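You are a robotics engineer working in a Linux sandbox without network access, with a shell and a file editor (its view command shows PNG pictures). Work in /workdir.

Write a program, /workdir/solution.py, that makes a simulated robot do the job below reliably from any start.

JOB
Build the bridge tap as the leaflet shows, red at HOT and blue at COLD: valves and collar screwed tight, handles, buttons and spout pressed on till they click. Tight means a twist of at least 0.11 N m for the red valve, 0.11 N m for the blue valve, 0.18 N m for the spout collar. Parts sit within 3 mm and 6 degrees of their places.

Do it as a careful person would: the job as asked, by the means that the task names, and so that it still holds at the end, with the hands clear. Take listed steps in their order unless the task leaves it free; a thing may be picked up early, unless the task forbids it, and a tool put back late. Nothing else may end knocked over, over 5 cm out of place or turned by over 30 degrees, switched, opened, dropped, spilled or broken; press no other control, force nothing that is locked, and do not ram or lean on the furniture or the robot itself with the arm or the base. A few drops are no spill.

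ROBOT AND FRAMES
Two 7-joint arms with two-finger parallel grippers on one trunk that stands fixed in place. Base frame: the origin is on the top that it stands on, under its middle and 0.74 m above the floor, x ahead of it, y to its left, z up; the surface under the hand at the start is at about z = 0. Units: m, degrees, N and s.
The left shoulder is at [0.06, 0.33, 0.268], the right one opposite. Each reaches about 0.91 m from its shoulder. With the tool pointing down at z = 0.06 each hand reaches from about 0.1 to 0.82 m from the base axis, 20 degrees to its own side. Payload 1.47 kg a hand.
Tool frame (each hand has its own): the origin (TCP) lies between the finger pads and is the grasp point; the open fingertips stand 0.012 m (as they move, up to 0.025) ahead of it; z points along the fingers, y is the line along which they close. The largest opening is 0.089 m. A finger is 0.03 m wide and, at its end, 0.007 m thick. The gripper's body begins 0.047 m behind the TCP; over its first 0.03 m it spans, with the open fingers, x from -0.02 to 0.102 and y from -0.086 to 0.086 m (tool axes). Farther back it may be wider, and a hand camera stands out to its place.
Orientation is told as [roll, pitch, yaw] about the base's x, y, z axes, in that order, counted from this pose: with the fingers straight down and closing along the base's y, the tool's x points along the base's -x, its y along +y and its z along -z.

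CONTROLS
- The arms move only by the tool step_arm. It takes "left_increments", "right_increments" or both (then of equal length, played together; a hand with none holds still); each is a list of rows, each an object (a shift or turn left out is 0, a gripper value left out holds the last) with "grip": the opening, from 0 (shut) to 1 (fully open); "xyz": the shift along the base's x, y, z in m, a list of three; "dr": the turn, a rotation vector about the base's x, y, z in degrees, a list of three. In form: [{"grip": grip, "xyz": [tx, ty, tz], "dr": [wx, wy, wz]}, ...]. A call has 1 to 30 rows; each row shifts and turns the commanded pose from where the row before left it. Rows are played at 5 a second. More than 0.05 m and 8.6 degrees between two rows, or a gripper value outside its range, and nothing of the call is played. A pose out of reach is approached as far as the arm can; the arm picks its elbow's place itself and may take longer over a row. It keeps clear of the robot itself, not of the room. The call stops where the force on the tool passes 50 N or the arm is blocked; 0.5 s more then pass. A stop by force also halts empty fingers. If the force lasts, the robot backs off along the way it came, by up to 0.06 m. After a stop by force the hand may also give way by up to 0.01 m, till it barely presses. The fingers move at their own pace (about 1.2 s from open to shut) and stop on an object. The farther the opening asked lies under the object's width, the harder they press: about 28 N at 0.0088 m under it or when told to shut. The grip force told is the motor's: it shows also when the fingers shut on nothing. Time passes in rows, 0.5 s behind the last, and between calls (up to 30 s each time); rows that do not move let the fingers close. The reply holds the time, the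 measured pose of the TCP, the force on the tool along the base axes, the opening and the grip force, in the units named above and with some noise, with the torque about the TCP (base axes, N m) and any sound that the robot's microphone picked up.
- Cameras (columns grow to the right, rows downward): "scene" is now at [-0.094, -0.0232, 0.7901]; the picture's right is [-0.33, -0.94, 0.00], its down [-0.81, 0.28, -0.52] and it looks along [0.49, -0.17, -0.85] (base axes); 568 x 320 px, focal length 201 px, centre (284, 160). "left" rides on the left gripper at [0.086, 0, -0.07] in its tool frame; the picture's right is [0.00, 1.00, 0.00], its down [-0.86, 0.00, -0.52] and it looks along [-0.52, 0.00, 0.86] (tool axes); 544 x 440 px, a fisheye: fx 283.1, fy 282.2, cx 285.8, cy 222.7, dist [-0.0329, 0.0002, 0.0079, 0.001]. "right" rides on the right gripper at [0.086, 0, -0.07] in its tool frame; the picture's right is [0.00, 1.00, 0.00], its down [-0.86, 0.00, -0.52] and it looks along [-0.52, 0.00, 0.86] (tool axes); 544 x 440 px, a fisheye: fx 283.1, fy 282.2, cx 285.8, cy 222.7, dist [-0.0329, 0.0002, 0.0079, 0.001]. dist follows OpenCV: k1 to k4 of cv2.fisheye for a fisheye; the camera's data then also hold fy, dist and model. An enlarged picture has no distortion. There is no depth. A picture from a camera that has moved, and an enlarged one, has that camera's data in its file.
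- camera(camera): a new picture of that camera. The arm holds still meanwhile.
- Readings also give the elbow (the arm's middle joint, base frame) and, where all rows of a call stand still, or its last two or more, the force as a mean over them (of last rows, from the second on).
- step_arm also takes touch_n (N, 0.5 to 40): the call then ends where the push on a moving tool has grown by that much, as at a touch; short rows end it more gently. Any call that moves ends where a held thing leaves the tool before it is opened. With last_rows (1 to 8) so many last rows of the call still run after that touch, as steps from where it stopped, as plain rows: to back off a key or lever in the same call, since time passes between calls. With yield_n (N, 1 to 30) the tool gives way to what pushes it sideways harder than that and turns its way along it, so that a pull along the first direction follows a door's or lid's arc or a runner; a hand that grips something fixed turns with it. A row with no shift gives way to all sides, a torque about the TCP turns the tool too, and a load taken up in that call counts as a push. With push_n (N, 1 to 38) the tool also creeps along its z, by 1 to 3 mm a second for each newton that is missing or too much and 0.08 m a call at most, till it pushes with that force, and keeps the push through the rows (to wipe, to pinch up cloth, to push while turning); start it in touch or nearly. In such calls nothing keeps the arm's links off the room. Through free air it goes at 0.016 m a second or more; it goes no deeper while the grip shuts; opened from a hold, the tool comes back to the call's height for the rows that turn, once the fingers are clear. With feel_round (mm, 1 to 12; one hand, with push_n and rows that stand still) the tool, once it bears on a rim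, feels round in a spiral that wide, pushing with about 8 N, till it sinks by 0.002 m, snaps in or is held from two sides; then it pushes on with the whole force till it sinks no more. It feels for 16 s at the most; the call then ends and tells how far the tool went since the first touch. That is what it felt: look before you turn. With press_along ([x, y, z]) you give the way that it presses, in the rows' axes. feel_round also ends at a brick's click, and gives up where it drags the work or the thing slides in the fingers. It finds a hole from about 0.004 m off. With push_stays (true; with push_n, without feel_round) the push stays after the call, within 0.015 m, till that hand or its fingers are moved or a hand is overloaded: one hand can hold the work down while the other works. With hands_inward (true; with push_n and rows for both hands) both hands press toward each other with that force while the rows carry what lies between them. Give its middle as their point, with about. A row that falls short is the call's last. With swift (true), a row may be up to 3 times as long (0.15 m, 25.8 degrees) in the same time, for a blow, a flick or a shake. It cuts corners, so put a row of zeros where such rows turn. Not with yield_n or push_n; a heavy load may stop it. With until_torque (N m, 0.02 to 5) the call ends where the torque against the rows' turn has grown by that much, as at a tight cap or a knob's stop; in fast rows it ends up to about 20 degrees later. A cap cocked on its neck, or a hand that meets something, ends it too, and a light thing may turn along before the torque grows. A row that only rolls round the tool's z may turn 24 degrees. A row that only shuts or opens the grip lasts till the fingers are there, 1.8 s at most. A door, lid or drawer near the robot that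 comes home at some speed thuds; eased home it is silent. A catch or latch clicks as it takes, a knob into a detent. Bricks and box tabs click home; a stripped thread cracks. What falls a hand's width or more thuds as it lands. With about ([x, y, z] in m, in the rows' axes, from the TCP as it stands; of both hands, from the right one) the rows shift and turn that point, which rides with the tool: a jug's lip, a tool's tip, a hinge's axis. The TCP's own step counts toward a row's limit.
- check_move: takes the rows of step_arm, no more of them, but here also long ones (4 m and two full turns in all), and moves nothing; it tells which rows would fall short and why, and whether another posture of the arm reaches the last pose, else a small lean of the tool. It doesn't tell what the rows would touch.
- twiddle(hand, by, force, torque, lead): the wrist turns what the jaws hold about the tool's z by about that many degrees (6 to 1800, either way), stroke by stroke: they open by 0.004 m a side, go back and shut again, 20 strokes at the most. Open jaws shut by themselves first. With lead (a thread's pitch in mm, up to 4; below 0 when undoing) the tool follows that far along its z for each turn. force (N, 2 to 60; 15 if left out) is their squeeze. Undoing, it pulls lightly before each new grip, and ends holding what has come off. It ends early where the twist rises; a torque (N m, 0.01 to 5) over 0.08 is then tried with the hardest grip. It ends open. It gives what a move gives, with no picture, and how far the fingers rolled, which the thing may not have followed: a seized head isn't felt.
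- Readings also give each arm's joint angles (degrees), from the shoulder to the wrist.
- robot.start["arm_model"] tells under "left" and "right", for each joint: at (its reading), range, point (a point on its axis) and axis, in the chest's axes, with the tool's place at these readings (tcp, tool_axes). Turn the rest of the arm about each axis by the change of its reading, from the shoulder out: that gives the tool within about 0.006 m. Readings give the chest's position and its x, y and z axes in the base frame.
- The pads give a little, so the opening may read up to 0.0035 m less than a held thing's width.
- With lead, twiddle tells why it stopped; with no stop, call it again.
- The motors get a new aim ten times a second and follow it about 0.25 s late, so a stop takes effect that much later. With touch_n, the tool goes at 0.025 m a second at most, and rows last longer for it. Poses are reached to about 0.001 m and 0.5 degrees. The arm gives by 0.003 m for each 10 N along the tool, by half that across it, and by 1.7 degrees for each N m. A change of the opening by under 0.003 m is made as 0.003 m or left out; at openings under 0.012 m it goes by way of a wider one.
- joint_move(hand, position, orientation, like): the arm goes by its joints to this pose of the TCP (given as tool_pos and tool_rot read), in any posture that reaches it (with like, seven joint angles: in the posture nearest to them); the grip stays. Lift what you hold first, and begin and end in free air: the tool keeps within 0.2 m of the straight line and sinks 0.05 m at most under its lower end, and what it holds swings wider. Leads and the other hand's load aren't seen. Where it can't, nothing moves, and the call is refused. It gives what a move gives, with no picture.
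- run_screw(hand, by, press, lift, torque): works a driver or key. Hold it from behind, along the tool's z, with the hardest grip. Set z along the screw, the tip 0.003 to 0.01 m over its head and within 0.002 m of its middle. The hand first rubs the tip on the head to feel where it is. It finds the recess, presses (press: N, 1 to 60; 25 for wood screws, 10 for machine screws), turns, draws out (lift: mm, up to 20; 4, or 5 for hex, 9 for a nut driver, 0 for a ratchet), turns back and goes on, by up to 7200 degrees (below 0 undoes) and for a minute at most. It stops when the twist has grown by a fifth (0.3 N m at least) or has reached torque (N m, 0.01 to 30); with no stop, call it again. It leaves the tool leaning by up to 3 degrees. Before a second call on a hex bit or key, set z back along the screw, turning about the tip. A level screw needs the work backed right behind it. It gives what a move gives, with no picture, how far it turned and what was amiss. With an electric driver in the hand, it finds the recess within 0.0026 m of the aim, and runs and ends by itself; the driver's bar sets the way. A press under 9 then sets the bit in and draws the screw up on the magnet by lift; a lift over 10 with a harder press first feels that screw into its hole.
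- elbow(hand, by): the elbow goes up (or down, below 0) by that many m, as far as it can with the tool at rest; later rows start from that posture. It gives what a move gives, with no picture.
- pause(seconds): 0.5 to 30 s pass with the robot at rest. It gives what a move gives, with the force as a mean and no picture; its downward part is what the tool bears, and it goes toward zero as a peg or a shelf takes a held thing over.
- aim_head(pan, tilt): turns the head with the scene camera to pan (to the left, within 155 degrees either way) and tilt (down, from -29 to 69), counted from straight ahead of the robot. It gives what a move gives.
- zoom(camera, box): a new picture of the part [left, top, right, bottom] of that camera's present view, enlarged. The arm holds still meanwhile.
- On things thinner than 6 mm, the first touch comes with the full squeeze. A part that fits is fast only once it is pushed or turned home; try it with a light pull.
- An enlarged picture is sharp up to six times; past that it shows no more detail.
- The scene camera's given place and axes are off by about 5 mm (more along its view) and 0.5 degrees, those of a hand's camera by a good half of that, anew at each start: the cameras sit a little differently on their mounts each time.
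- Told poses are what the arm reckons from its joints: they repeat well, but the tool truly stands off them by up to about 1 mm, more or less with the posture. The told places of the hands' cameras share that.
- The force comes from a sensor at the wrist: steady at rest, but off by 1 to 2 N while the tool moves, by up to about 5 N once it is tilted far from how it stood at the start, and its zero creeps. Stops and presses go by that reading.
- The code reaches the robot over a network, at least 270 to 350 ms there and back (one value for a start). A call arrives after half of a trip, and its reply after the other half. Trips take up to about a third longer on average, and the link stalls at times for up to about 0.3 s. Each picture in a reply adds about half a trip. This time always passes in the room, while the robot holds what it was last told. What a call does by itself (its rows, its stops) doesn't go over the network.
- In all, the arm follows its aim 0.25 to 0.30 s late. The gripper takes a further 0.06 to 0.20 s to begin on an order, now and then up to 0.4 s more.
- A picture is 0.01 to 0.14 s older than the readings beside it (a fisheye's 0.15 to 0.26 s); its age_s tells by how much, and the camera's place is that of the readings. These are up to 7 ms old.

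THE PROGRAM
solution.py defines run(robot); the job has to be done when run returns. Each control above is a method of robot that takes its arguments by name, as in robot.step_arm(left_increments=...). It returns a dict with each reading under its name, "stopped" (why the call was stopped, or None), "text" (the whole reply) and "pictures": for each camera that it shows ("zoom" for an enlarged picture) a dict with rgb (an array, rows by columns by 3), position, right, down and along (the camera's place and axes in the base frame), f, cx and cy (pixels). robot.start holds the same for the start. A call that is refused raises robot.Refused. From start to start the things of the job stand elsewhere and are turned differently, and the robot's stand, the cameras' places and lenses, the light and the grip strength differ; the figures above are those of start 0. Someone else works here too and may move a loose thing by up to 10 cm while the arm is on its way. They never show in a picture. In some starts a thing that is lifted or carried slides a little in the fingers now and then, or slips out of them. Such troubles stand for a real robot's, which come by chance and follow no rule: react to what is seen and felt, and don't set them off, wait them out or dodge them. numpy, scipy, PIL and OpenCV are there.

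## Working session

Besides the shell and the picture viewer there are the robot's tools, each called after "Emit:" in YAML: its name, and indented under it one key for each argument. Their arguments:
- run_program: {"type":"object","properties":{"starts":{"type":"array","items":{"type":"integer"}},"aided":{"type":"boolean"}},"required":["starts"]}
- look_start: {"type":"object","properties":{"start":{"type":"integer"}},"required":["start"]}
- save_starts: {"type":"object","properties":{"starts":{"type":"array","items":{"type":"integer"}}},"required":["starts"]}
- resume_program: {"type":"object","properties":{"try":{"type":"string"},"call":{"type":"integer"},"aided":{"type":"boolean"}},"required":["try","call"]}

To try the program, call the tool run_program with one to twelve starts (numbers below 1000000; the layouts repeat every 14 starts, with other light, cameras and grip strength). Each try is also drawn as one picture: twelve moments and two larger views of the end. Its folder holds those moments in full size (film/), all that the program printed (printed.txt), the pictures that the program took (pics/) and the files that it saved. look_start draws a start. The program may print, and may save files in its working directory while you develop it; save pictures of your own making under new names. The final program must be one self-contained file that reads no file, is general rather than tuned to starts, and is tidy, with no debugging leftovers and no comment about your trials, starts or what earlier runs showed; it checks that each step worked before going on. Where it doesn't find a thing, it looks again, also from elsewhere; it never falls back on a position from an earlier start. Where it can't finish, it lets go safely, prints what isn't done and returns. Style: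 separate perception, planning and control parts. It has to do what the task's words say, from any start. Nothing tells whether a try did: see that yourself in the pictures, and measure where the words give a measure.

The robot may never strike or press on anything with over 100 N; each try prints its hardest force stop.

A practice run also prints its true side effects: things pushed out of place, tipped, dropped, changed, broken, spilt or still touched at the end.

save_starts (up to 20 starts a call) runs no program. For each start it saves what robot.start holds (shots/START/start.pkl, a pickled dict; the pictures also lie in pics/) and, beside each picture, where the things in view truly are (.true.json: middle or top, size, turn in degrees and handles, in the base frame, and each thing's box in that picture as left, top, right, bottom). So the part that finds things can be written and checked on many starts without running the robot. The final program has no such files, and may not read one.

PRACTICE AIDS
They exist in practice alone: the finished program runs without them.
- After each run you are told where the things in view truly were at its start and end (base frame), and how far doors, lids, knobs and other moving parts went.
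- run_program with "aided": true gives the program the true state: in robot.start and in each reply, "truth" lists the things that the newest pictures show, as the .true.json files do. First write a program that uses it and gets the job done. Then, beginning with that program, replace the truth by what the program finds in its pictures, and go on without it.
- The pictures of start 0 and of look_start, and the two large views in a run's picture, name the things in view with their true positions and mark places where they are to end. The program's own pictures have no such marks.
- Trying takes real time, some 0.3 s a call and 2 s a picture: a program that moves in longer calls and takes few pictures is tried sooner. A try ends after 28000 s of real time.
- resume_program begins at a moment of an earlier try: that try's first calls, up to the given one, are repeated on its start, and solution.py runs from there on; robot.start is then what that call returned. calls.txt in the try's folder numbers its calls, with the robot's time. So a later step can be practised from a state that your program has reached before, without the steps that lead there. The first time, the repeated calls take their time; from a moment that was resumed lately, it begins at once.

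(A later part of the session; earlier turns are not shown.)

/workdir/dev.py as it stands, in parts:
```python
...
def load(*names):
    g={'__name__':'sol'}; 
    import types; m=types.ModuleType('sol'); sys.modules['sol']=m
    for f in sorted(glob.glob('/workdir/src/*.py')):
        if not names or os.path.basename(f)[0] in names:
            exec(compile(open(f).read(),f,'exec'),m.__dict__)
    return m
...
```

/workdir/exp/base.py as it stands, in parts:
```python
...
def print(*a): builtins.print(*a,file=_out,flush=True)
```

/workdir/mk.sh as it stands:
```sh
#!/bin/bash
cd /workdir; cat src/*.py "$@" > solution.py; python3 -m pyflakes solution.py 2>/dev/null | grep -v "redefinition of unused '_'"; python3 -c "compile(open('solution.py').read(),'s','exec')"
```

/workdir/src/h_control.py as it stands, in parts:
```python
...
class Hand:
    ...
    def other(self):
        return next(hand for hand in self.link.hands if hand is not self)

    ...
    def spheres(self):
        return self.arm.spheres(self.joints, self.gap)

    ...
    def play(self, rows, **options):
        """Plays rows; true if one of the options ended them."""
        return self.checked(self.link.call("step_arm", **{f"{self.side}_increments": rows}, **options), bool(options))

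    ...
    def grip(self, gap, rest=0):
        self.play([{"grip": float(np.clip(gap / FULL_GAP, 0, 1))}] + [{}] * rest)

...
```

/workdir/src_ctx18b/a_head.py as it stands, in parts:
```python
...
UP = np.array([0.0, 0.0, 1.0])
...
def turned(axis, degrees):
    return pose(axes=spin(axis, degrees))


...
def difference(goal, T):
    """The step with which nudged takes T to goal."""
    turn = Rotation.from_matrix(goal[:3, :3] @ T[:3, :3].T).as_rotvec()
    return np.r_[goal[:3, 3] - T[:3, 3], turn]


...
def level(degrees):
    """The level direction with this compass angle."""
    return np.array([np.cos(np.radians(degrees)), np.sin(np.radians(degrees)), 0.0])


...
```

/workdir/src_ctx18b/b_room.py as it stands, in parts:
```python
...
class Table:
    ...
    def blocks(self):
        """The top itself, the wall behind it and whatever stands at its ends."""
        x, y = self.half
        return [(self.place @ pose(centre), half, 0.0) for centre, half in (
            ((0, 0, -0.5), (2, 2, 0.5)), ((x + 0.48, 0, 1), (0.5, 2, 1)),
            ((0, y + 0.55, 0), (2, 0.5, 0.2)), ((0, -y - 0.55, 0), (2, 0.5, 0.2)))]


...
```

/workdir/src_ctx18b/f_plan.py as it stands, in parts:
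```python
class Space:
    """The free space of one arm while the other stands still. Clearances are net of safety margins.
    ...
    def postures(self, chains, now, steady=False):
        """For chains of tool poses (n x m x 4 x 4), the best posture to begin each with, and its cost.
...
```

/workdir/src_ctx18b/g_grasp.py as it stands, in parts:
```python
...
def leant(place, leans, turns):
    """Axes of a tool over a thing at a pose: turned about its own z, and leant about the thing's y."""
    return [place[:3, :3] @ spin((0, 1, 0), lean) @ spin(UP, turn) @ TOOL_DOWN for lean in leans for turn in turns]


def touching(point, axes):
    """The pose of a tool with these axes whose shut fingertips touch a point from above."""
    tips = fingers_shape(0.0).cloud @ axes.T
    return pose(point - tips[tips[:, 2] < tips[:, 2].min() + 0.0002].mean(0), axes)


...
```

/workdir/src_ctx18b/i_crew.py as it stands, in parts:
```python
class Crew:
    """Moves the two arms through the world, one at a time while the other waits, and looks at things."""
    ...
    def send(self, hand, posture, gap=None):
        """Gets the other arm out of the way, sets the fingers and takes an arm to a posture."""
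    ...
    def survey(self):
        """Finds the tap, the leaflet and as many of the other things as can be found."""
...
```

```bash
cd /workdir && export OMP_NUM_THREADS=1 OPENBLAS_NUM_THREADS=1 && python3 rp.py 084_start150 23 25 && cat dev.py | head -60; ls t8*.py t9*.py | head -30; head -50 t96.py
```

```text
import glob,pickle,numpy as np,cv2,sys,os
def load(*names):
    g={'__name__':'sol'}; 
    import types; m=types.ModuleType('sol'); sys.modules['sol']=m
    for f in sorted(glob.glob('/workdir/src/*.py')):
        if not names or os.path.basename(f)[0] in names:
            exec(compile(open(f).read(),f,'exec'),m.__dict__)
    return m
def told(p):
    T=np.eye(4);R=np.column_stack([p['right'],p['down'],p['along']]);u,_,v=np.linalg.svd(R);T[:3,:3]=u@v;T[:3,3]=p['position'];return T
from scipy.spatial.transform import Rotation as Rot
def tool(st,h):
    T=np.eye(4);T[:3,:3]=Rot.from_euler('xyz',st[h+'_tool_rot'],degrees=True).as_matrix()@np.diag([-1.,1,-1]);T[:3,3]=st[h+'_tool_pos'];return T
def draw(S,view,items,screens=(),gamma=1,scale=1,col=(0,255,0),im=None):
    if im is None:
        im=(255*np.clip(view.rgb[...,::-1]/255.,0,1)**gamma).astype(np.uint8).copy()
        if scale!=1: im=cv2.resize(im,None,fx=scale,fy=scale,interpolation=cv2.INTER_CUBIC)
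    for it in items:
        px=it if isinstance(it,np.ndarray) else S.Trace(view,it[0],it[1],screens,most=1500).pixels(it[1])
        for u in px: cv2.circle(im,tuple((((u+0.5)*scale-0.5)*16).astype(int)),8,col,-1,cv2.LINE_AA,4)
    return im
t8.py
t80.py
t81.py
t82.py
t83.py
t84.py
t85.py
t86.py
t87.py
t88.py
t89.py
t9.py
t90.py
t91.py
t92.py
t93.py
t94.py
t95.py
t96.py
t97.py
t98.py
t99.py
from rp import *
import tracemalloc,time
r=Run(sys.argv[1])
for i in map(int,sys.argv[2:]):
    e=r.event('update',i); w=world(e['world']); v=r.view(e['view']); tracemalloc.start(); t=time.time(); w.update(v); print(i,tracemalloc.get_traced_memory()[1]>>20,'MB %.0fs'%(time.time()-t),flush=True); tracemalloc.stop()
```

View /workdir/m.png

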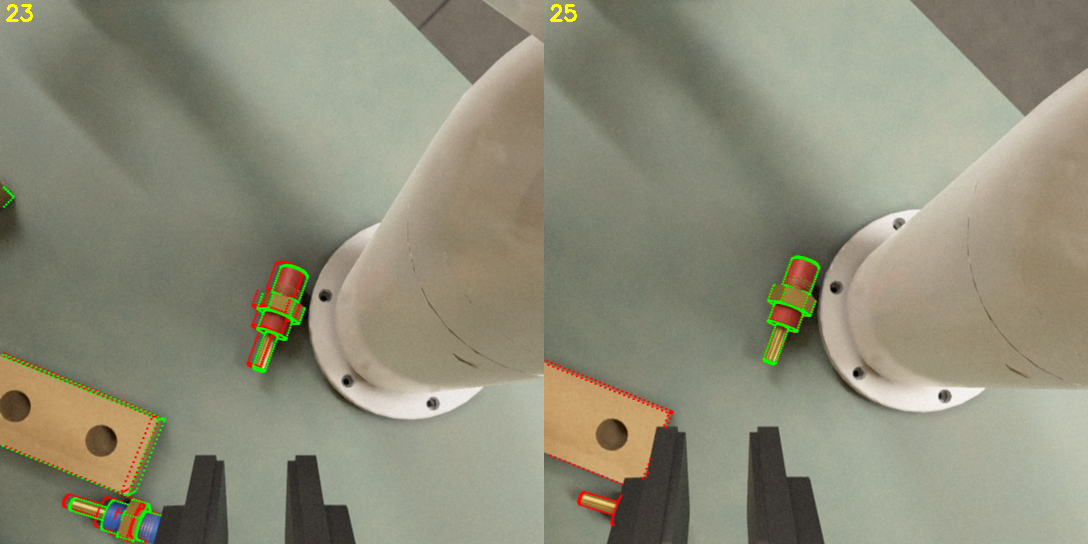

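```bash
cd /workdir; cat exp/margin.py; cat exp/probe2.py | head -60
```

```text
def run(robot):
    np.set_printoptions(precision=1, suppress=True, linewidth=200)
    out = open('out.txt', 'w')
    crew = Crew(robot); w = crew.world; rng = np.random.default_rng(1)
    w.tap = Thing(TAP, pose((0.339, -0.297, 0), spin(UP, 45))); w.leaflet = Thing(LEAFLET, pose((0.534, -0.062, 0), spin(UP, 43)))
    mast = Obstacles(MAST.blocks)
    def parts(hand, q):
        sp = crew.space(hand, hand.gap, hand.other.spheres)
        s = place_cover(sp.arm.frames([q]), sp.cover, sp.link)
        r = {}
        for k in range(2, 8):
            a = s[:, sp.link == k]
            r['mast%d' % k] = mast.clearance(a, 0.1).min(); r['oth%d' % k] = between(a, sp.other)[0]
        for outer, inner in ((7, (0, 1, 2, 3, 4)), (6, (0, 1, 2)), (5, (0, 1)), (4, (0,))):
            for i in inner: r['self%d%d' % (outer, i)] = between(s[:, sp.link == outer], s[:, sp.link == i])[0]
        k = sorted(r, key=r.get)[:2]
        a = s[0][sp.link == 7]; T = hand.arm.tool([q])[0]
        d = np.minimum(mast.clearance(a, 0.1), between(a[:, None], np.vstack([sp.other, sp.arm.cover[sp.arm.link <= 0]])))
        return ' '.join('%s %.1f' % (n, r[n] * 1000) for n in k) + ' at ' + str(apply(inverse(T), a[d.argmin(), :3]) * 1000)
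    for hand in crew.hands:
        hand.grip(0.045); crew.park(hand.other)
        for trial in range(27):
            centre = [hand.other.arm.shoulder, np.zeros(3), hand.arm.shoulder][trial % 3] * (1, 1, 0)
            for _ in range(60):
                way = level(rng.uniform(-100, 100)); z = rng.uniform(0.07, 0.11)
                R = spin(UP, rng.uniform(0, 360)) @ TOOL_DOWN @ spin((0, 1, 0), rng.choice([0, 0, 15, -15, 30, -30]))
                sp = crew.space(hand, hand.gap, hand.other.spheres)
                line = np.array([pose(centre + way * d + UP * z, R) for d in np.arange(0.3, 0.05, -0.003)])
                room = sp.hand_clearance(line); k = np.argmax(room < 0.025)
                if k < 1: continue
                q, c = sp.postures([[line[k - 1]]], hand.joints)
                if np.isfinite(c[0]) and c[0] < 2.5: break
            else: continue
            try: crew.travel(hand, q[0])
            except Trouble as e: print(hand.side, trial, 'no travel', parts(hand, q[0]), file=out, flush=True); continue
            q = hand.joints; last = parts(hand, q)
            rep = crew.link.call('check_move', **{hand.side + '_increments': [{'xyz': (-way * 0.003).tolist()}] * 30})
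            for n, T in enumerate(line[k:k + 16]):
                q = hand.arm.solve(T, [q])[0][0]
                if sp.clearance(np.array([q]))[0] < -0.009: print(hand.side, trial, 'never refused', last, file=out, flush=True); break
                try: hand.swing(q); last = parts(hand, hand.joints); q = hand.joints
                except Trouble as e:
                    print(hand.side, trial, 'step', n + 1, 'ok:', last, '| refused:', parts(hand, q), str(e)[24:60], file=out, flush=True); break
            print('     ', rep['text'][:170].replace('\n', ' '), file=out, flush=True)
            with contextlib.suppress(Trouble): hand.swing(hand.arm.solve(line[k - 1], [hand.joints])[0][0])
        crew.park(hand)


def run(robot):
    import pickle, re
    crew = Crew(robot); crew.survey(); rng = np.random.default_rng(1); data = []
    L, Rr = crew.hands if crew.hands[0].side == 'left' else crew.hands[::-1]
    for h, foot, mid in ((L, np.array([0.06, -0.33, 0]), 35), (Rr, np.array([0.06, -0.33, 0]), 0), (Rr, np.array([0.06, 0.33, 0]), -35), (L, np.zeros(3), 10)):
        for gap in (0.04, 0.0, 0.078):
            for yaw0 in (0, 90, 180):
                base = foot + 0.26 * level(mid) + UP * 0.26
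                chains = [[pose(base + d, spin(UP, mid + yaw0) @ TOOL_DOWN)] for d in (0 * UP, 0.05 * UP, 0.05 * level(mid))]
                post, costs = crew.space(h, gap).postures(chains, h.joints)
                if not np.isfinite(costs).any(): continue
                try: crew.send(h, post[costs.argmin()], gap)
                except Trouble: continue
                h.grip(gap); h.play([{}] * 3)
                for _ in range(22):
                    bearing = mid + rng.uniform(-35, 35); z = rng.choice([0.015, 0.03, 0.05, 0.08, 0.13])
                    R = spin(np.cross(UP, level(bearing + rng.uniform(-90, 90))), rng.uniform(-5, 45)) @ spin(UP, mid + yaw0 + rng.uniform(-45, 45)) @ TOOL_DOWN
                    T = pose(foot + 0.3 * level(bearing) + UP * z, R)
                    sp = Space(h.arm, np.zeros((1, 4)) + 9, [], h.gap)
                    post_s = np.c_[foot + np.outer(np.linspace(0, 0.25, 26), UP), np.full(26, 0.052)]
                    while between(carried(sp.hand, T[None]), post_s)[0] > 0.062: T = shifted(T, -0.002 * level(bearing))
                    first = difference(T, h.tool); step = -0.0025 * level(bearing)
                    rows = [{'xyz': (first[:3] * (0, 0, 0)).tolist(), 'dr': np.degrees(first[3:]).tolist()}, {'xyz': first[:3].tolist()}] + [{'xyz': step.tolist()}] * 28
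                    try: text = robot.check_move(**{h.side + '_increments': rows})['text']
                    except robot.Refused as e: text = 'refused ' + str(e)
                    data.append(dict(side=h.side, foot=foot, gap=h.gap, T=T, step=step, text=text, q=h.joints, other=h.other.joints))
                pickle.dump(data, open('probe.pkl', 'wb'))
    print(len(data))
```

```bash
cd /workdir && python3 - <<'E'
import pickle,re,numpy as np
d=pickle.load(open('probe_out.pkl','rb'))
print(type(d),len(d)); print(d[0] if not isinstance(d[0],dict) else {k:v for k,v in d[0].items() if k=='text'})
for x in d[:6]: print(x['text'][:500] if isinstance(x,dict) else x)
E
ls runs/*/probe.pkl; grep -l probe t*.py
```

```text
<class 'list'> 348
('left', np.float64(-0.33), 'the arm would meet the other arm', 40, np.float64(12.257696936257542), np.float64(161.5364205370085), array([ 89.,   0., -79.,  23.]), array([[-0.89622133, -0.44266099, -0.02895836,  0.22149924],
       [-0.4426654 ,  0.89666252, -0.00660749, -0.26728191],
       [ 0.02889075,  0.00689709, -0.99955878,  0.08      ],
       [ 0.        ,  0.        ,  0.        ,  1.        ]]), {'side': 'left', 'foot': array([ 0.06, -0.33,  0.  ]), 'gap': 0.0403, 'T': array([[-0.89622133, -0.44266099, -0.02895836,  0.26694275],
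       [-0.4426654 ,  0.89666252, -0.00660749, -0.24963396],
       [ 0.02889075,  0.00689709, -0.99955878,  0.08      ],
       [ 0.        ,  0.        ,  0.        ,  1.        ]]), 'step': array([-0.00233044, -0.00090502, -0.        ]), 'text': 'left hand would fall short: row 23, 24, 25, 26, 27, 28, 29, 30 (row 23: the arm would meet the other arm; short by 0.005 m and 0.0 degrees; no clear posture reaches the last pose from here; it does with the tool turned by [-14.0, 5.0, 0.0] degrees about the base axes)', 'q': array([ 58.8,  13.5,   3.9,  94.8,  -1. ,  71.8, -82.1]), 'other': array([-7.890e+01, -1.500e+01, -1.100e+00,  1.049e+02,  0.000e+00,
        8.810e+01,  1.000e-01])})
('left', np.float64(-0.33), 'the arm would meet the other arm', 40, np.float64(12.257696936257542), np.float64(161.5364205370085), array([ 89.,   0., -79.,  23.]), array([[-0.89622133, -0.44266099, -0.02895836,  0.22149924],
       [-0.4426654 ,  0.89666252, -0.00660749, -0.26728191],
       [ 0.02889075,  0.00689709, -0.99955878,  0.08      ],
       [ 0.        ,  0.        ,  0.        ,  1.        ]]), {'side': 'left', 'foot': array([ 0.06, -0.33,  0.  ]), 'gap': 0.0403, 'T': array([[-0.89622133, -0.44266099, -0.02895836,  0.26694275],
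       [-0.4426654 ,  0.89666252, -0.00660749, -0.24963396],
       [ 0.02889075,  0.00689709, -0.99955878,  0.08      ],
       [ 0.        ,  0.        ,  0.        ,  1.        ]]), 'step': array([-0.00233044, -0.00090502, -0.        ]), 'text': 'left hand would fall short: row 23, 24, 25, 26, 27, 28, 29, 30 (row 23: the arm would meet the other arm; short by 0.005 m and 0.0 degrees; no clear posture reaches the last pose from here; it does with the tool turned by [-14.0, 5.0, 0.0] degrees about the base axes)', 'q': array([ 58.8,  13.5,   3.9,  94.8,  -1. ,  71.8, -82.1]), 'other': array([-7.890e+01, -1.500e+01, -1.100e+00,  1.049e+02,  0.000e+00,
        8.810e+01,  1.000e-01])})
('left', np.float64(-0.33), "the arm would meet the robot's body", 40, np.float64(20.938078254910828), np.float64(140.60291109543056), array([ 89.,   0., -79.,  23.]), array([[-0.82658061, -0.55709955, -0.08002871,  0.22162508],
       [-0.54478007,  0.82766972, -0.13482395, -0.28897688],
       [ 0.1413477 , -0.06784482, -0.98763248,  0.05      ],
       [ 0.        ,  0.        ,  0.        ,  1.        ]]), {'side': 'left', 'foot': array([ 0.06, -0.33,  0.  ]), 'gap': 0.0403, 'T': array([[-0.82658061, -0.55709955, -0.08002871,  0.2616073 ],
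       [-0.54478007,  0.82766972, -0.13482395, -0.27882873],
       [ 0.1413477 , -0.06784482, -0.98763248,  0.05      ],
       [ 0.        ,  0.        ,  0.        ,  1.        ]]), 'step': array([-0.00242316, -0.00061504, -0.        ]), 'text': "left hand would fall short: row 20, 21, 22, 23, 24, 25, 26, 27, 28, 29, 30 (row 20: the arm would meet the robot's body; short by 0.004 m and 0.0 degrees; no clear posture reaches the last pose from here; it does with the tool turned by [-29.0, 6.0, 2.0] degrees about the base axes)", 'q': array([ 58.8,  13.5,   3.9,  94.8,  -1. ,  71.8, -82.1]), 'other': array([-7.890e+01, -1.500e+01, -1.100e+00,  1.049e+02,  0.000e+00,
        8.810e+01,  1.000e-01])})
('left', np.float64(-0.33), "the arm would meet the robot's body", 40, np.float64(24.107555295379626), np.float64(79.4813493572722), array([ 89.,   0., -79.,  23.]), array([[-0.7303304 , -0.50784939,  0.45684407,  0.10759798],
       [-0.65224327,  0.71716254, -0.24547221, -0.20822153],
       [-0.20296854, -0.47724929, -0.85500695,  0.03      ],
       [ 0.        ,  0.        ,  0.        ,  1.        ]]), {'side': 'left', 'foot': array([ 0.06, -0.33,  0.  ]), 'gap': 0.0403, 'T': array([[-0.7303304 , -0.50784939,  0.45684407,  0.12625493],
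       [-0.65224327,  0.71716254, -0.24547221, -0.1604881 ],
       [-0.20296854, -0.47724929, -0.85500695,  0.03      ],
       [ 0.        ,  0.        ,  0.        ,  1.        ]]), 'step': array([-0.0009101 , -0.00232846, -0.        ]), 'text': "left hand would fall short: row 24, 25, 26, 27, 28, 29, 30 (row 24: the arm would meet the robot's body; short by 0.004 m and 0.0 degrees; no clear posture reaches the last pose from here; it does with the tool turned by [-11.0, -10.0, -3.0] degrees about the base axes)", 'q': array([ 58.8,  13.5,   3.9,  94.8,  -1. ,  71.8, -82.1]), 'other': array([-7.890e+01, -1.500e+01, -1.100e+00,  1.049e+02,  0.000e+00,
        8.810e+01,  1.000e-01])})
('left', np.float64(-0.33), "the arm would meet the robot's body", 40, np.float64(5.956128844830897), np.float64(146.4484370489883), array([ 89.,   0., -79.,  23.]), array([[-0.99628719,  0.0078322 ,  0.08573497,  0.19182963],
       [-0.02228187,  0.93846327, -0.34465956, -0.28362101],
       [-0.08315856, -0.34529024, -0.93480442,  0.08      ],
       [ 0.        ,  0.        ,  0.        ,  1.        ]]), {'side': 'left', 'foot': array([ 0.06, -0.33,  0.  ]), 'gap': 0.0403, 'T': array([[-0.99628719,  0.0078322 ,  0.08573497,  0.2543249 ],
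       [-0.02228187,  0.93846327, -0.34465956, -0.26163455],
       [-0.08315856, -0.34529024, -0.93480442,  0.08      ],
       [ 0.        ,  0.        ,  0.        ,  1.        ]]), 'step': array([-0.00235831, -0.00082968, -0.        ]), 'text': "left hand would fall short: row 30 (row 30: the arm would meet the robot's body; short by 0.004 m and 0.0 degrees; no clear posture reaches the last pose from here; it does with the tool turned by [-15.0, 0.0, -1.0] degrees about the base axes)", 'q': array([ 58.8,  13.5,   3.9,  94.8,  -1. ,  71.8, -82.1]), 'other': array([-7.890e+01, -1.500e+01, -1.100e+00,  1.049e+02,  0.000e+00,
        8.810e+01,  1.000e-01])})
('left', np.float64(-0.33), "the arm would meet the robot's body", 40, np.float64(12.15969934277912), np.float64(122.20820563891203), array([ 89.,   0., -79.,  23.]), array([[-0.3052963 , -0.95190161,  0.02602855,  0.1593194 ],
       [-0.86211305,  0.26468408, -0.43209193, -0.23527293],
       [ 0.40441966, -0.15435562, -0.90145387,  0.015     ],
       [ 0.        ,  0.        ,  0.        ,  1.        ]]), {'side': 'left', 'foot': array([ 0.06, -0.33,  0.  ]), 'gap': 0.0403, 'T': array([[-0.3052963 , -0.95190161,  0.02602855,  0.19459679],
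       [-0.86211305,  0.26468408, -0.43209193, -0.2016267 ],
       [ 0.40441966, -0.15435562, -0.90145387,  0.015     ],
       [ 0.        ,  0.        ,  0.        ,  1.        ]]), 'step': array([-0.0018091 , -0.00172545, -0.        ]), 'text': "left hand would fall short: row 23, 24, 25, 26, 27, 28, 29, 30 (row 23: the arm would meet the robot's body; short by 0.005 m and 0.0 degrees; no clear posture reaches the last pose from here; it does with the tool turned by [-14.0, 4.0, -2.0] degrees about the base axes)", 'q': array([ 58.8,  13.5,   3.9,  94.8,  -1. ,  71.8, -82.1]), 'other': array([-7.890e+01, -1.500e+01, -1.100e+00,  1.049e+02,  0.000e+00,
        8.810e+01,  1.000e-01])})
('left', np.float64(-0.33), "the arm would meet the robot's body", 40, np.float64(9.83391584412207), np.float64(140.40362500149428), array([ 89.,   0., -79.,  23.]), array([[-0.41102572, -0.91103662, -0.03271294,  0.14088846],
       [-0.90130417,  0.41149524, -0.13536049, -0.19166302],
       [ 0.13677958, -0.02615234, -0.99025623,  0.05      ],
       [ 0.        ,  0.        ,  0.        ,  1.        ]]), {'side': 'left', 'foot': array([ 0.06, -0.33,  0.  ]), 'gap': 0.0403, 'T': array([[-0.41102572, -0.91103662, -0.03271294,  0.16801954],
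       [-0.90130417,  0.41149524, -0.13536049, -0.14526295],
       [ 0.13677958, -0.02615234, -0.99025623,  0.05      ],
       [ 0.        ,  0.        ,  0.        ,  1.        ]]), 'step': array([-0.00126191, -0.00215814, -0.        ]), 'text': "left hand would fall short: row 25, 26, 27, 28, 29, 30 (row 25: the arm would meet the robot's body; short by 0.005 m and 0.0 degrees; no clear posture reaches the last pose from here; it does with the tool turned by [-14.0, -5.0, 1.0] degrees about the base axes)", 'q': array([ 58.8,  13.5,   3.9,  94.8,  -1. ,  71.8, -82.1]), 'other': array([-7.890e+01, -1.500e+01, -1.100e+00,  1.049e+02,  0.000e+00,
        8.810e+01,  1.000e-01])})
runs/058_start3/probe.pkl
t75.py
t76.py
t77.py
```

```bash
cd /workdir && cat > exp/probe3.py <<'E'


def run(robot):
    import pickle, re
    crew = Crew(robot); w = crew.world; data = []
    crew.survey()
    L, Rr = crew.hands if crew.hands[0].side == 'left' else crew.hands[::-1]
    for h, foot, mid in ((L, np.array([0.06, -0.33, 0]), 30), (Rr, np.array([0.06, -0.33, 0]), 0), (Rr, np.array([0.06, 0.33, 0]), -35), (L, np.array([0.06, 0.33, 0]), -35), (L, np.zeros(3), 20), (Rr, np.zeros(3), -50)):
        for turn in (0, 90, 180, 270):
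            def axes(lean): return leant(turned(UP, mid + 180), [-lean], [turn])[0]
            sp = Space(h.arm, h.other.arm.spheres(crew.berths[h.other], 0), w.blocks(None), 0)
            chains = [[touching(foot + r * level(mid) + UP * z, axes(45))] for r in (0.13, 0.16, 0.2) for z in (0.06, 0.1, 0.15)]
            post, costs = sp.postures(chains, h.joints)
            if not np.isfinite(costs).any(): print('none', h.side, foot, turn); continue
            try: crew.send(h, post[costs.argmin()], 0)
            except Trouble: continue
            h.grip(0); h.play([{}] * 3)
            for lean in (30, 45, 60, 75):
                for z in (0.004, 0.016, 0.03):
                    T = touching(foot + 0.112 * level(mid) + UP * z, axes(lean))
                    first = difference(T, h.tool); step = -0.002 * level(mid)
                    rows = [{'dr': np.degrees(first[3:]).tolist()}, {'xyz': first[:3].tolist()}] + [{'xyz': step.tolist()}] * 28
                    try: text = robot.check_move(**{h.side + '_increments': rows})['text']
                    except robot.Refused as e: text = 'refused ' + str(e)
                    data.append(dict(side=h.side, foot=foot, mid=mid, lean=lean, turn=turn, z=z, gap=h.gap, T=T, step=step, text=text, q=h.joints, other=h.other.joints))
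            pickle.dump(data, open('probe.pkl', 'wb'))
    print(len(data))
E
./mk.sh exp/probe3.py
```

```text
(no output)
```

Emit:
run_program:
  starts: [3]

```text
start 3: the program ran to its end; ended at 458 s after 469 calls; force stops 0; side effects: none; picture: runs/085_start3/film.png
truly, at the start (base frame, m): valve shroud middle [0.39, -0.142, 0.016], turned -138.0 degrees; valve shroud middle [0.599, -0.341, 0.016], turned 57.0 degrees; nylon bush middle [0.421, -0.445, 0.013], turned -55.0 degrees; red valve middle [0.223, -0.179, 0.012], turned 111.0 degrees; cross handle middle [0.028, -0.208, 0.011], turned 84.0 degrees; red index button middle [0.314, -0.072, 0.008], turned -61.0 degrees; blue valve middle [0.141, -0.056, 0.012], turned 37.0 degrees; cross handle middle [0.171, 0.032, 0.011], turned 55.0 degrees; blue index button middle [0.213, -0.066, 0.008], turned 149.0 degrees; spout collar middle [0.52, -0.412, 0.013], turned -120.0 degrees; swan neck spout middle [0.618, -0.562, 0.092], turned 23.0 degrees; leaflet middle [0.575, -0.031, 0.133], turned -28.0 degrees; valve block middle [0.133, -0.108, 0.01], turned -32.0 degrees
truly, at the end (base frame, m): valve shroud middle [0.39, -0.142, 0.016], turned -138.0 degrees; valve shroud middle [0.599, -0.341, 0.016], turned 57.0 degrees; nylon bush middle [0.421, -0.445, 0.013], turned -55.0 degrees; red valve middle [0.223, -0.179, 0.012], turned 111.0 degrees; cross handle middle [0.028, -0.208, 0.011], turned 84.0 degrees; red index button middle [0.314, -0.072, 0.008], turned -61.0 degrees; blue valve middle [0.141, -0.056, 0.012], turned 37.0 degrees; cross handle middle [0.171, 0.032, 0.011], turned 55.0 degrees; blue index button middle [0.213, -0.066, 0.008], turned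 149.0 degrees; spout collar middle [0.52, -0.412, 0.013], turned -120.0 degrees; swan neck spout middle [0.618, -0.562, 0.092], turned 23.0 degrees; valve block middle [0.133, -0.108, 0.01], turned -32.0 degrees
288
```

```bash
cd /workdir && cat > t100.py <<'E'
import pickle,re,numpy as np,collections
d=pickle.load(open('runs/085_start3/probe.pkl','rb'))
tab=collections.defaultdict(dict)
for x in d:
    m=re.search(r"\(row (\d+): ([^;]*); short by ([\d.]+) m",x['text'])
    if not m: v='free' if 'refused' not in x['text'] else 'ref'
    else:
        r=int(m.group(1)); why=m.group(2)
        c='B' if 'body' in why else 'O' if 'other arm' in why else 'S' if 'itself' in why else '?'+why[:8]
        v='%s%d'%(c,round(112-2*(r-2)+1000*float(m.group(3)))) if r>2 else '(%s r%d)'%(c,r)
    tab[x['side'],x['foot'][1],x['turn']][x['lean'],x['z']]=v
for k,v in tab.items(): print(k[0][0],'%5.2f %3d'%k[1:],' | '.join(' '.join('%7s'%v[l,z] for z in (0.004,0.016,0.03)) for l in (30,45,60,75)))
print(set(re.search(r"\(row (\d+): ([^;]*);",x['text']).group(2) for x in d if 'row' in x['text'] and re.search(r"\(row (\d+): ([^;]*);",x['text'])))
E
python3 t100.py
```

```text
l -0.33   0     B98    B105    B108 |     B95    B104    B104 |     B93     B99     B99 |     B92     B93     B93
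l -0.33  90    B101     B95     B95 |     B81     B90     B91 |     B86     B98    B102 |     B82     B97     B98
l -0.33 180  (O r2)  (O r2)  (O r2) |     B95    B105    B105 |     B94    B100    B100 |     B93     B94     B94
l -0.33 270    B101     B94     B95 |     B80     B90     B91 |     B85     B98    B102 |     B80     B96     B98
r -0.33   0    B101    B108    B110 |     B97    B107    B107 |     B96    B102    B102 |     B95     B96     B96
r -0.33  90    B105     B98     B99 |     B84     B94     B94 |     B88    B102    B105 |     B83     B99    B101
r -0.33 180  (B r2)  (B r2)  (B r2) |     B98    B107    B107 |     B97    B102    B102 |     B96     B96     B96
r -0.33 270    B104     B98     B99 |     B84     B94     B94 |     B89    B102    B105 |     B83     B99    B101
r  0.33   0     B97    B105    B107 |     B93    B103    B103 |     B92     B98     B98 |     B91     B92     B92
r  0.33  90    B100     B93     B94 |     B79     B89     B89 |     B84     B97    B101 |     B78     B95     B97
r  0.33 180  (B r2)  (B r2)  (O r2) |     B92    B103    B103 |     B90     B98     B98 |     B91     B92     B92
r  0.33 270    B100     B93     B93 |     B78     B88     B89 |     B83     B97    B100 |     B78     B95     B97
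l  0.33   0     B98    B105    B108 |     B94    B104    B104 |     B93     B99     B99 |     B92     B93     B93
l  0.33  90    B100     B94     B94 |     B79     B89     B90 |     B85     B97    B101 |     B81     B96     B97
l  0.33 180  (B r2)  (B r2)  (B r2) |     B93    B103    B103 |     B92     B98     B98 |     B91     B91     B91
l  0.33 270    B100     B94     B94 |     B80     B89     B90 |     B85     B98    B101 |     B82     B96     B98
l  0.00   0     B74     B80     B80 |     B72     B77     B75 |     B72     B72     B67 |     B66     B66     B62
l  0.00  90     B64     B69     B68 |     B59     B64     B64 |     B68     B74     B75 |     B66     B71     B71
l  0.00 180     B74     B80     B80 |     B73     B77     B74 |     B72     B72     B67 |     B66     B66     B62
l  0.00 270     B63     B68     B68 |    free     B63     B63 |     B67     B73     B74 |     B65     B70     B70
r  0.00   0     B73     B80     B80 |     B73     B76     B74 |     B71     B71     B66 |     B65     B65     B61
r  0.00  90     B63     B68     B67 |    free     B63     B63 |     B70     B73     B73 |     B66     B70     B70
r  0.00 180     B74     B80     B80 |     B72     B77     B74 |     B72     B72     B67 |     B65     B65     B62
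r  0.00 270     B63     B68     B67 |     B59     B63     B63 |     B69     B73     B74 |     B65     B70     B70
{'the arm would meet the other arm', "the arm would meet the robot's body"}
```

```bash
cd /workdir && grep -n "\.spheres\|\.body\b" src/*.py | cut -c1-170; sed -n 1,200p src/c_vision.py | grep -n -A32 "^class View"; grep -n -B2 -A12 "def blocks" src/a_head.py src/d_zworld.py | cut -c1-150
```

```text
src/c_vision.py:20:        self.rgb, self.camera, self.body, self.screens = picture["rgb"], camera, body, tuple(screens)
src/c_vision.py:71:        mask = np.uint8([blocked(self.eye, row, self.body + (0, 0, 0, 0.003)) for row in ends])
src/c_vision.py:140:    return View(picture, first.camera, first.body, first.screens, first.ground)
src/c_vision.py:161:    index = index[~blocked(view.eye, points[index], view.body)]
src/g_look.py:33:                seen = in_sight(camera, np.vstack([space.arm.spheres(posture, space.gap), space.other]), screens, cells)
src/h_control.py:72:        return self.arm.spheres(self.joints, self.gap)
src/h_control.py:173:        return np.linalg.norm(self.spheres - self.arm.spheres(posture, self.gap), axis=1).max() < 0.07
src/h_control.py:231:        tool, own = camera_pose(picture) @ inverse(self.told_mount), self.spheres
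src/h_control.py:233:        return View(picture, tool @ self.mount, np.vstack([own, self.other.spheres]),
src/i_crew.py:7:        view = View(scene, camera_pose(scene), np.vstack([hand.spheres for hand in self.hands]))
src/i_crew.py:16:        return plan_berth(self.space(hand, FULL_GAP, hand.other.spheres), hand.joints, self.world.table)
src/i_crew.py:20:        other = hand.other.arm.spheres(self.berths[hand.other], hand.other.gap) if other is None else other
src/i_crew.py:26:            space = self.space(hand, hand.gap, hand.other.spheres, load)
src/i_crew.py:36:        return np.linalg.norm(hand.spheres - hand.arm.spheres(self.berths[hand], hand.gap), axis=1).max() < 0.07
12:class View:
13-    """A picture without distortion, with its camera's pose (x right, y down, z along).
14-
15-    body holds spheres that covered the robot when it was taken, screens the shapes and poses
16-    of the fingers in front of the camera, and ground the tone that the table has for this camera.
17-    """
18-
19-    def __init__(self, picture, camera, body=np.zeros((0, 4)), screens=(), ground=None):
20-        self.rgb, self.camera, self.body, self.screens = picture["rgb"], camera, body, tuple(screens)
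21-        self.f, self.centre = picture["f"], np.array([picture["cx"], picture["cy"]]) - 0.5
22-        self.size, self.ground, self.slopes = np.array(self.rgb.shape[1::-1]), ground, {}
23-        self.mast = [(MAST, np.eye(4))] if len(body) else []
24-
25-    @property
26-    def eye(self):
27-        return self.camera[:3, 3]
28-
29-    @functools.cached_property
30-    def tones(self):
31-        """Brightness and two colour ratios, on a log scale so that shade matters little."""
32-        log = cv2.GaussianBlur(np.log(self.rgb.astype(np.float32) + 24), (0, 0), 0.8)
33-        r, g, b = np.moveaxis(log, 2, 0)
34-        return np.dstack([(r + g + b) / 3 * 0.6, (r - g) * 1.3, (g - b) * 0.7])
35-
36-    @functools.cached_property
37-    def likeness(self):
38-        """For each pixel and each of the colours, how much it looks like it: 0 to 1."""
39-        light, ratios = self.tones[..., 0] - self.ground[0], self.tones[..., 1:] - self.ground[1:]
40-        maps = {"dark": np.clip(-(light + 0.45) / 0.15, 0, 1)}
41-        for colour, (start, end, width) in HUES.items():
42-            off, run = ratios - np.float32(start), np.float32(end) - np.float32(start)
43-            off -= np.clip(off @ run / (run @ run), 0, 1)[..., None] * run
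44-            maps[colour] = 1 / (1 + ((off[..., 0] ** 2 + off[..., 1] ** 2) / width ** 2) ** 2)
src/d_zworld.py-73-        return self.fixed + self.loose
src/d_zworld.py-74-
src/d_zworld.py:75:    def blocks(self, without=None):
src/d_zworld.py-76-        likely = self.unsure + [thing for thing in self.loose if thing.trust > 0.3 or thing.kind is SPOUT]
src/d_zworld.py-77-        return self.table.blocks() + blocks_of(thing for thing in self.fixed + likely if thing is not without)
src/d_zworld.py-78-
src/d_zworld.py-79-    def needed(self, kind):
src/d_zworld.py-80-        """How many things of a kind are not on the tap yet."""
src/d_zworld.py-81-        return kind.count - sum(seat.kind is kind for seat in self.mounted)
src/d_zworld.py-82-
src/d_zworld.py-83-    def known(self, kind):
src/d_zworld.py-84-        """The loose things of a kind, the most trusted first."""
src/d_zworld.py-85-        return sorted((thing for thing in self.loose if thing.kind is kind), key=lambda thing: -thing.trust)
src/d_zworld.py-86-
src/d_zworld.py-87-    def missing(self):
```

```bash
cd /workdir && grep -l "ways_to_shift" t*.py; f=$(grep -l "ways_to_shift" t*.py | sort -V | tail -1); echo $f; cat $f; cat mock.py | head -50
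```

```text
"""kinematic mock of the robot for planner checks"""
import pickle,numpy as np,sys,types,os
from scipy.spatial.transform import Rotation as Rot
R0=np.diag([-1.,1,-1])
class Mock:
    class Refused(Exception): pass
    def __init__(s,S,n=1):
        s.S=S; s.start=pickle.load(open(f'/workdir/shots/{n}/start.pkl','rb')); s.st={k:v for k,v in s.start.items()}
        ch=S.pose(s.start['chest position'],np.array(s.start['chest axes']).T)
        s.A={h:S.Arm(s.start['arm_model'][h],ch) for h in S.HANDS}
    def set(s,h,q,T):
        s.st[h+'_joint angles']=list(q); s.st[h+'_tool_pos']=T[:3,3].tolist(); s.st[h+'_tool_rot']=Rot.from_matrix(T[:3,:3]@R0).as_euler('xyz',degrees=True).tolist()
        return dict(s.st)
    def joint_move(s,hand,position,orientation,like):
        return s.set(hand,like,s.S.pose(position,Rot.from_euler('xyz',orientation,degrees=True).as_matrix()@R0))
    def step_arm(s,left_increments=None,right_increments=None,**k):
        for h,rows in (('left',left_increments),('right',right_increments)):
            for r in rows or []:
                T=s.S.pose(s.st[h+'_tool_pos'],Rot.from_euler('xyz',s.st[h+'_tool_rot'],degrees=True).as_matrix()@R0)
                T=s.S.nudged(T,np.r_[r.get('xyz',[0,0,0]),np.radians(r.get('dr',[0,0,0]))])
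                q,ok=s.A[h].solve(T,[s.st[h+'_joint angles']]); s.set(h,q[0],T)
                if 'grip' in r: s.st[h+'_finger_gap']=max(r['grip']*0.0888,0.025)
        return dict(s.st)
    def zoom(s,**k): return {'pictures':{'zoom':s.start['pictures']['scene']},'text':'t:','stopped':None}
    def camera(s,camera): return {'truth':[],'pictures':{camera:s.start['pictures'][camera]},'text':'t:','stopped':None}
    def __getattr__(s,n): return lambda **k: dict(s.st)
if __name__=='__main__':
    os.makedirs('/tmp/mock',exist_ok=True); os.chdir('/tmp/mock')
    S=types.ModuleType('sol'); sys.modules['sol']=S; exec(compile(open('/workdir/solution.py').read(),'/workdir/solution.py','exec'),S.__dict__)
    try: S.run(Mock(S,int(sys.argv[1]) if len(sys.argv)>1 else 1))
    finally:
        if os.path.exists('out.txt'): print(open('out.txt').read()[-3000:]); os.remove('out.txt')
```

```bash
cd /workdir && grep -l "Crew(" t*.py | sort -V | tail -4; f=$(grep -l "dislodge\|clearing_shifts" t*.py | sort -V | tail -2); for x in $f; do echo "## $x"; cat $x; done; grep -n -A22 "^def rest_poses" src/*.py
```

```text
t31.py
t32.py
t52.py
t53.py
## t78.py
"""coverage near the feet"""
from t22 import *
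rng=np.random.default_rng(int(os.environ.get('SEED',0)))
def report(c,f,seat,th):
    st=S.Step(f,seat); kind=seat.kind; t0=time.time(); h,tr,direct=st.choose(th); dt=time.time()-t0
    if h is None:
        c.send=lambda *a: None; f.found_again=lambda *a: None
        try: f.dislodge(th); out='DRAG'
        except S.NoWay: out='NOTHING'
        return out+' %.0fs'%(time.time()-t0)
    return '%s %s c%.1f g%.0f hold%s lean %.0f %.0fs'%(h.side[0],'D' if direct else 'R' if tr.hold in kind.holds else 'PINCH',tr.cost,tr.gap*1000,kind.holds.index(tr.hold) if tr.hold in kind.holds else '-',S.angle((th.place@tr.grasp)[:3,2],-S.UP),dt)
if __name__=='__main__':
    c,f=setup(3); w=c.world; w.forget(w.known(S.RED_VALVE)[0])
    from rp import Run,thing
    r=Run('056_start129'); e=[e for e in r.events if e['kind']=='update'][-2]; p=[x for x in e['world']['loose'] if x[0]=='red valve'][0]
    th=S.Thing(S.RED_VALVE,p[1],1.5); w.loose.append(th); print(th.middle,report(c,f,S.SEATS[0],th))
    c,f=setup(6); w=c.world; th=w.known(S.BLUE_VALVE)[0]; print(th.middle,report(c,f,S.SEATS[1],th))
    w.forget(w.known(S.RED_VALVE)[0]); print(th.middle,report(c,f,S.SEATS[1],th))
## t80.py
"""drag coverage on the board"""
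from t22 import *
rng=np.random.default_rng(int(os.environ.get('SEED',0)))
def dragplan(c,f,th):
    got=[]; old=c.visit
    def visit(ch,gap,without=None):
        h,chain=old(ch,gap,without); got.append((h,chain)); return h,chain
    c.visit=visit; c.send=lambda *a: None; f.found_again=lambda *a: None; t0=time.time()
    try: f.dislodge(th); h,ch=got[0]; out=('DRAG' if ch[1][2,3]>ch[2][2,3]+.005 else 'PUSH')+' %s lean %.0f shift %s'%(h.side[0],S.angle(ch[0][:3,2],-S.UP),(ch[3]-ch[2])[:3,3]@c.world.tap.place[:3,:3]*1000)
    except S.NoWay: out='NOTHING'
    c.visit=old
    return out+' %.0fs'%(time.time()-t0)
if __name__=='__main__':
  for n in map(int,sys.argv[1:]):
    c,f=setup(n); w=c.world
    for k in (0,6,9,2,4,8):
        kind=S.SEATS[k].kind; w.mounted={s:S.Thing(s.kind,w.seat_pose(s,s.home)) for s in S.SEATS[:k]}
        keep=w.loose; w.loose=[t for t in w.loose if t.kind in S.BLOCKS or (w.needed(t.kind) and t.kind is not kind)]
        for _ in range(200):
            tilt,roll=(kind.rests+kind.falls)[rng.integers(len(kind.rests+kind.falls))]
            P=S.rest_poses(kind,tilt,roll,10); T=P[rng.integers(len(P))]; p=np.array([rng.uniform(-.015,.015),rng.uniform(-.06,.06),0.0296])
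            T=S.shifted(T,S.apply(w.tap.place,p)-S.apply(T,kind.shape.middle)*(1,1,0)); th=S.Thing(kind,T,1.5)
            if not w.tap.kind.shape.holds(S.apply(S.inverse(w.tap.place)@S.raised(T,0.001),kind.shape.cloud),0).any(): break
        w.loose.append(th); print(n,kind.name,tilt,p[:2]*1000,dragplan(c,f,th),S.way_out(th,w.tap)*1000,flush=True); w.loose=keep
src/d_zfind.py:110:def rest_poses(kind, tilt, roll, pitch):
src/d_zfind.py-111-    """The poses, about a pitch apart round the vertical, in which a thing rests so on the table at the origin."""
src/d_zfind.py-112-    rest = spin((0, 1, 0), tilt) @ spin(UP, roll)
src/d_zfind.py-113-    rest = settled(kind.shape, pose(-rest @ kind.shape.middle * (tilt != 0), rest), 0)
src/d_zfind.py-114-    period = 360 if tilt % 180 else kind.period
src/d_zfind.py-115-    return [turned(UP, yaw) @ rest for yaw in np.linspace(0, period, max(1, round(period / pitch)), endpoint=False)]
src/d_zfind.py-116-
src/d_zfind.py-117-
src/d_zfind.py-118-def sightings(evidences, kind, rests, table, bases):
src/d_zfind.py-119-    """Rough poses at which a thing of a kind would explain much, each with the area that it would."""
src/d_zfind.py-120-    points, normals, colours, area = kind.shape.skin
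src/d_zfind.py-121-    spacing, found = spacing_of(kind), []
src/d_zfind.py-122-    grid = table.cells(spacing)
src/d_zfind.py-123-    for tilt, roll in rests:
src/d_zfind.py-124-        poses = rest_poses(kind, tilt, roll, np.degrees(1.3 * spacing / kind.shape.radius) + 5)
src/d_zfind.py-125-        rest, cells = poses[0], grid + UP * floor_under(grid, kind, False, bases)[:, None]
src/d_zfind.py-126-        if kind.bed and tilt == 0:
src/d_zfind.py-127-            cells = np.vstack([holes_for(kind, bases), cells[:0 if kind is SPOUT else None]])
src/d_zfind.py-128-        middles = cells + UP * apply(rest, kind.shape.middle)[2]
src/d_zfind.py-129-        cells = cells[np.any([evidence.near(middles, kind) for evidence in evidences], axis=0)]
src/d_zfind.py-130-        some = np.flatnonzero(normals @ rest[2, :3] > -0.4)[::9]
src/d_zfind.py-131-        gains, whole = np.zeros((2, len(poses), len(cells)))
src/d_zfind.py-132-        for evidence in evidences:
```

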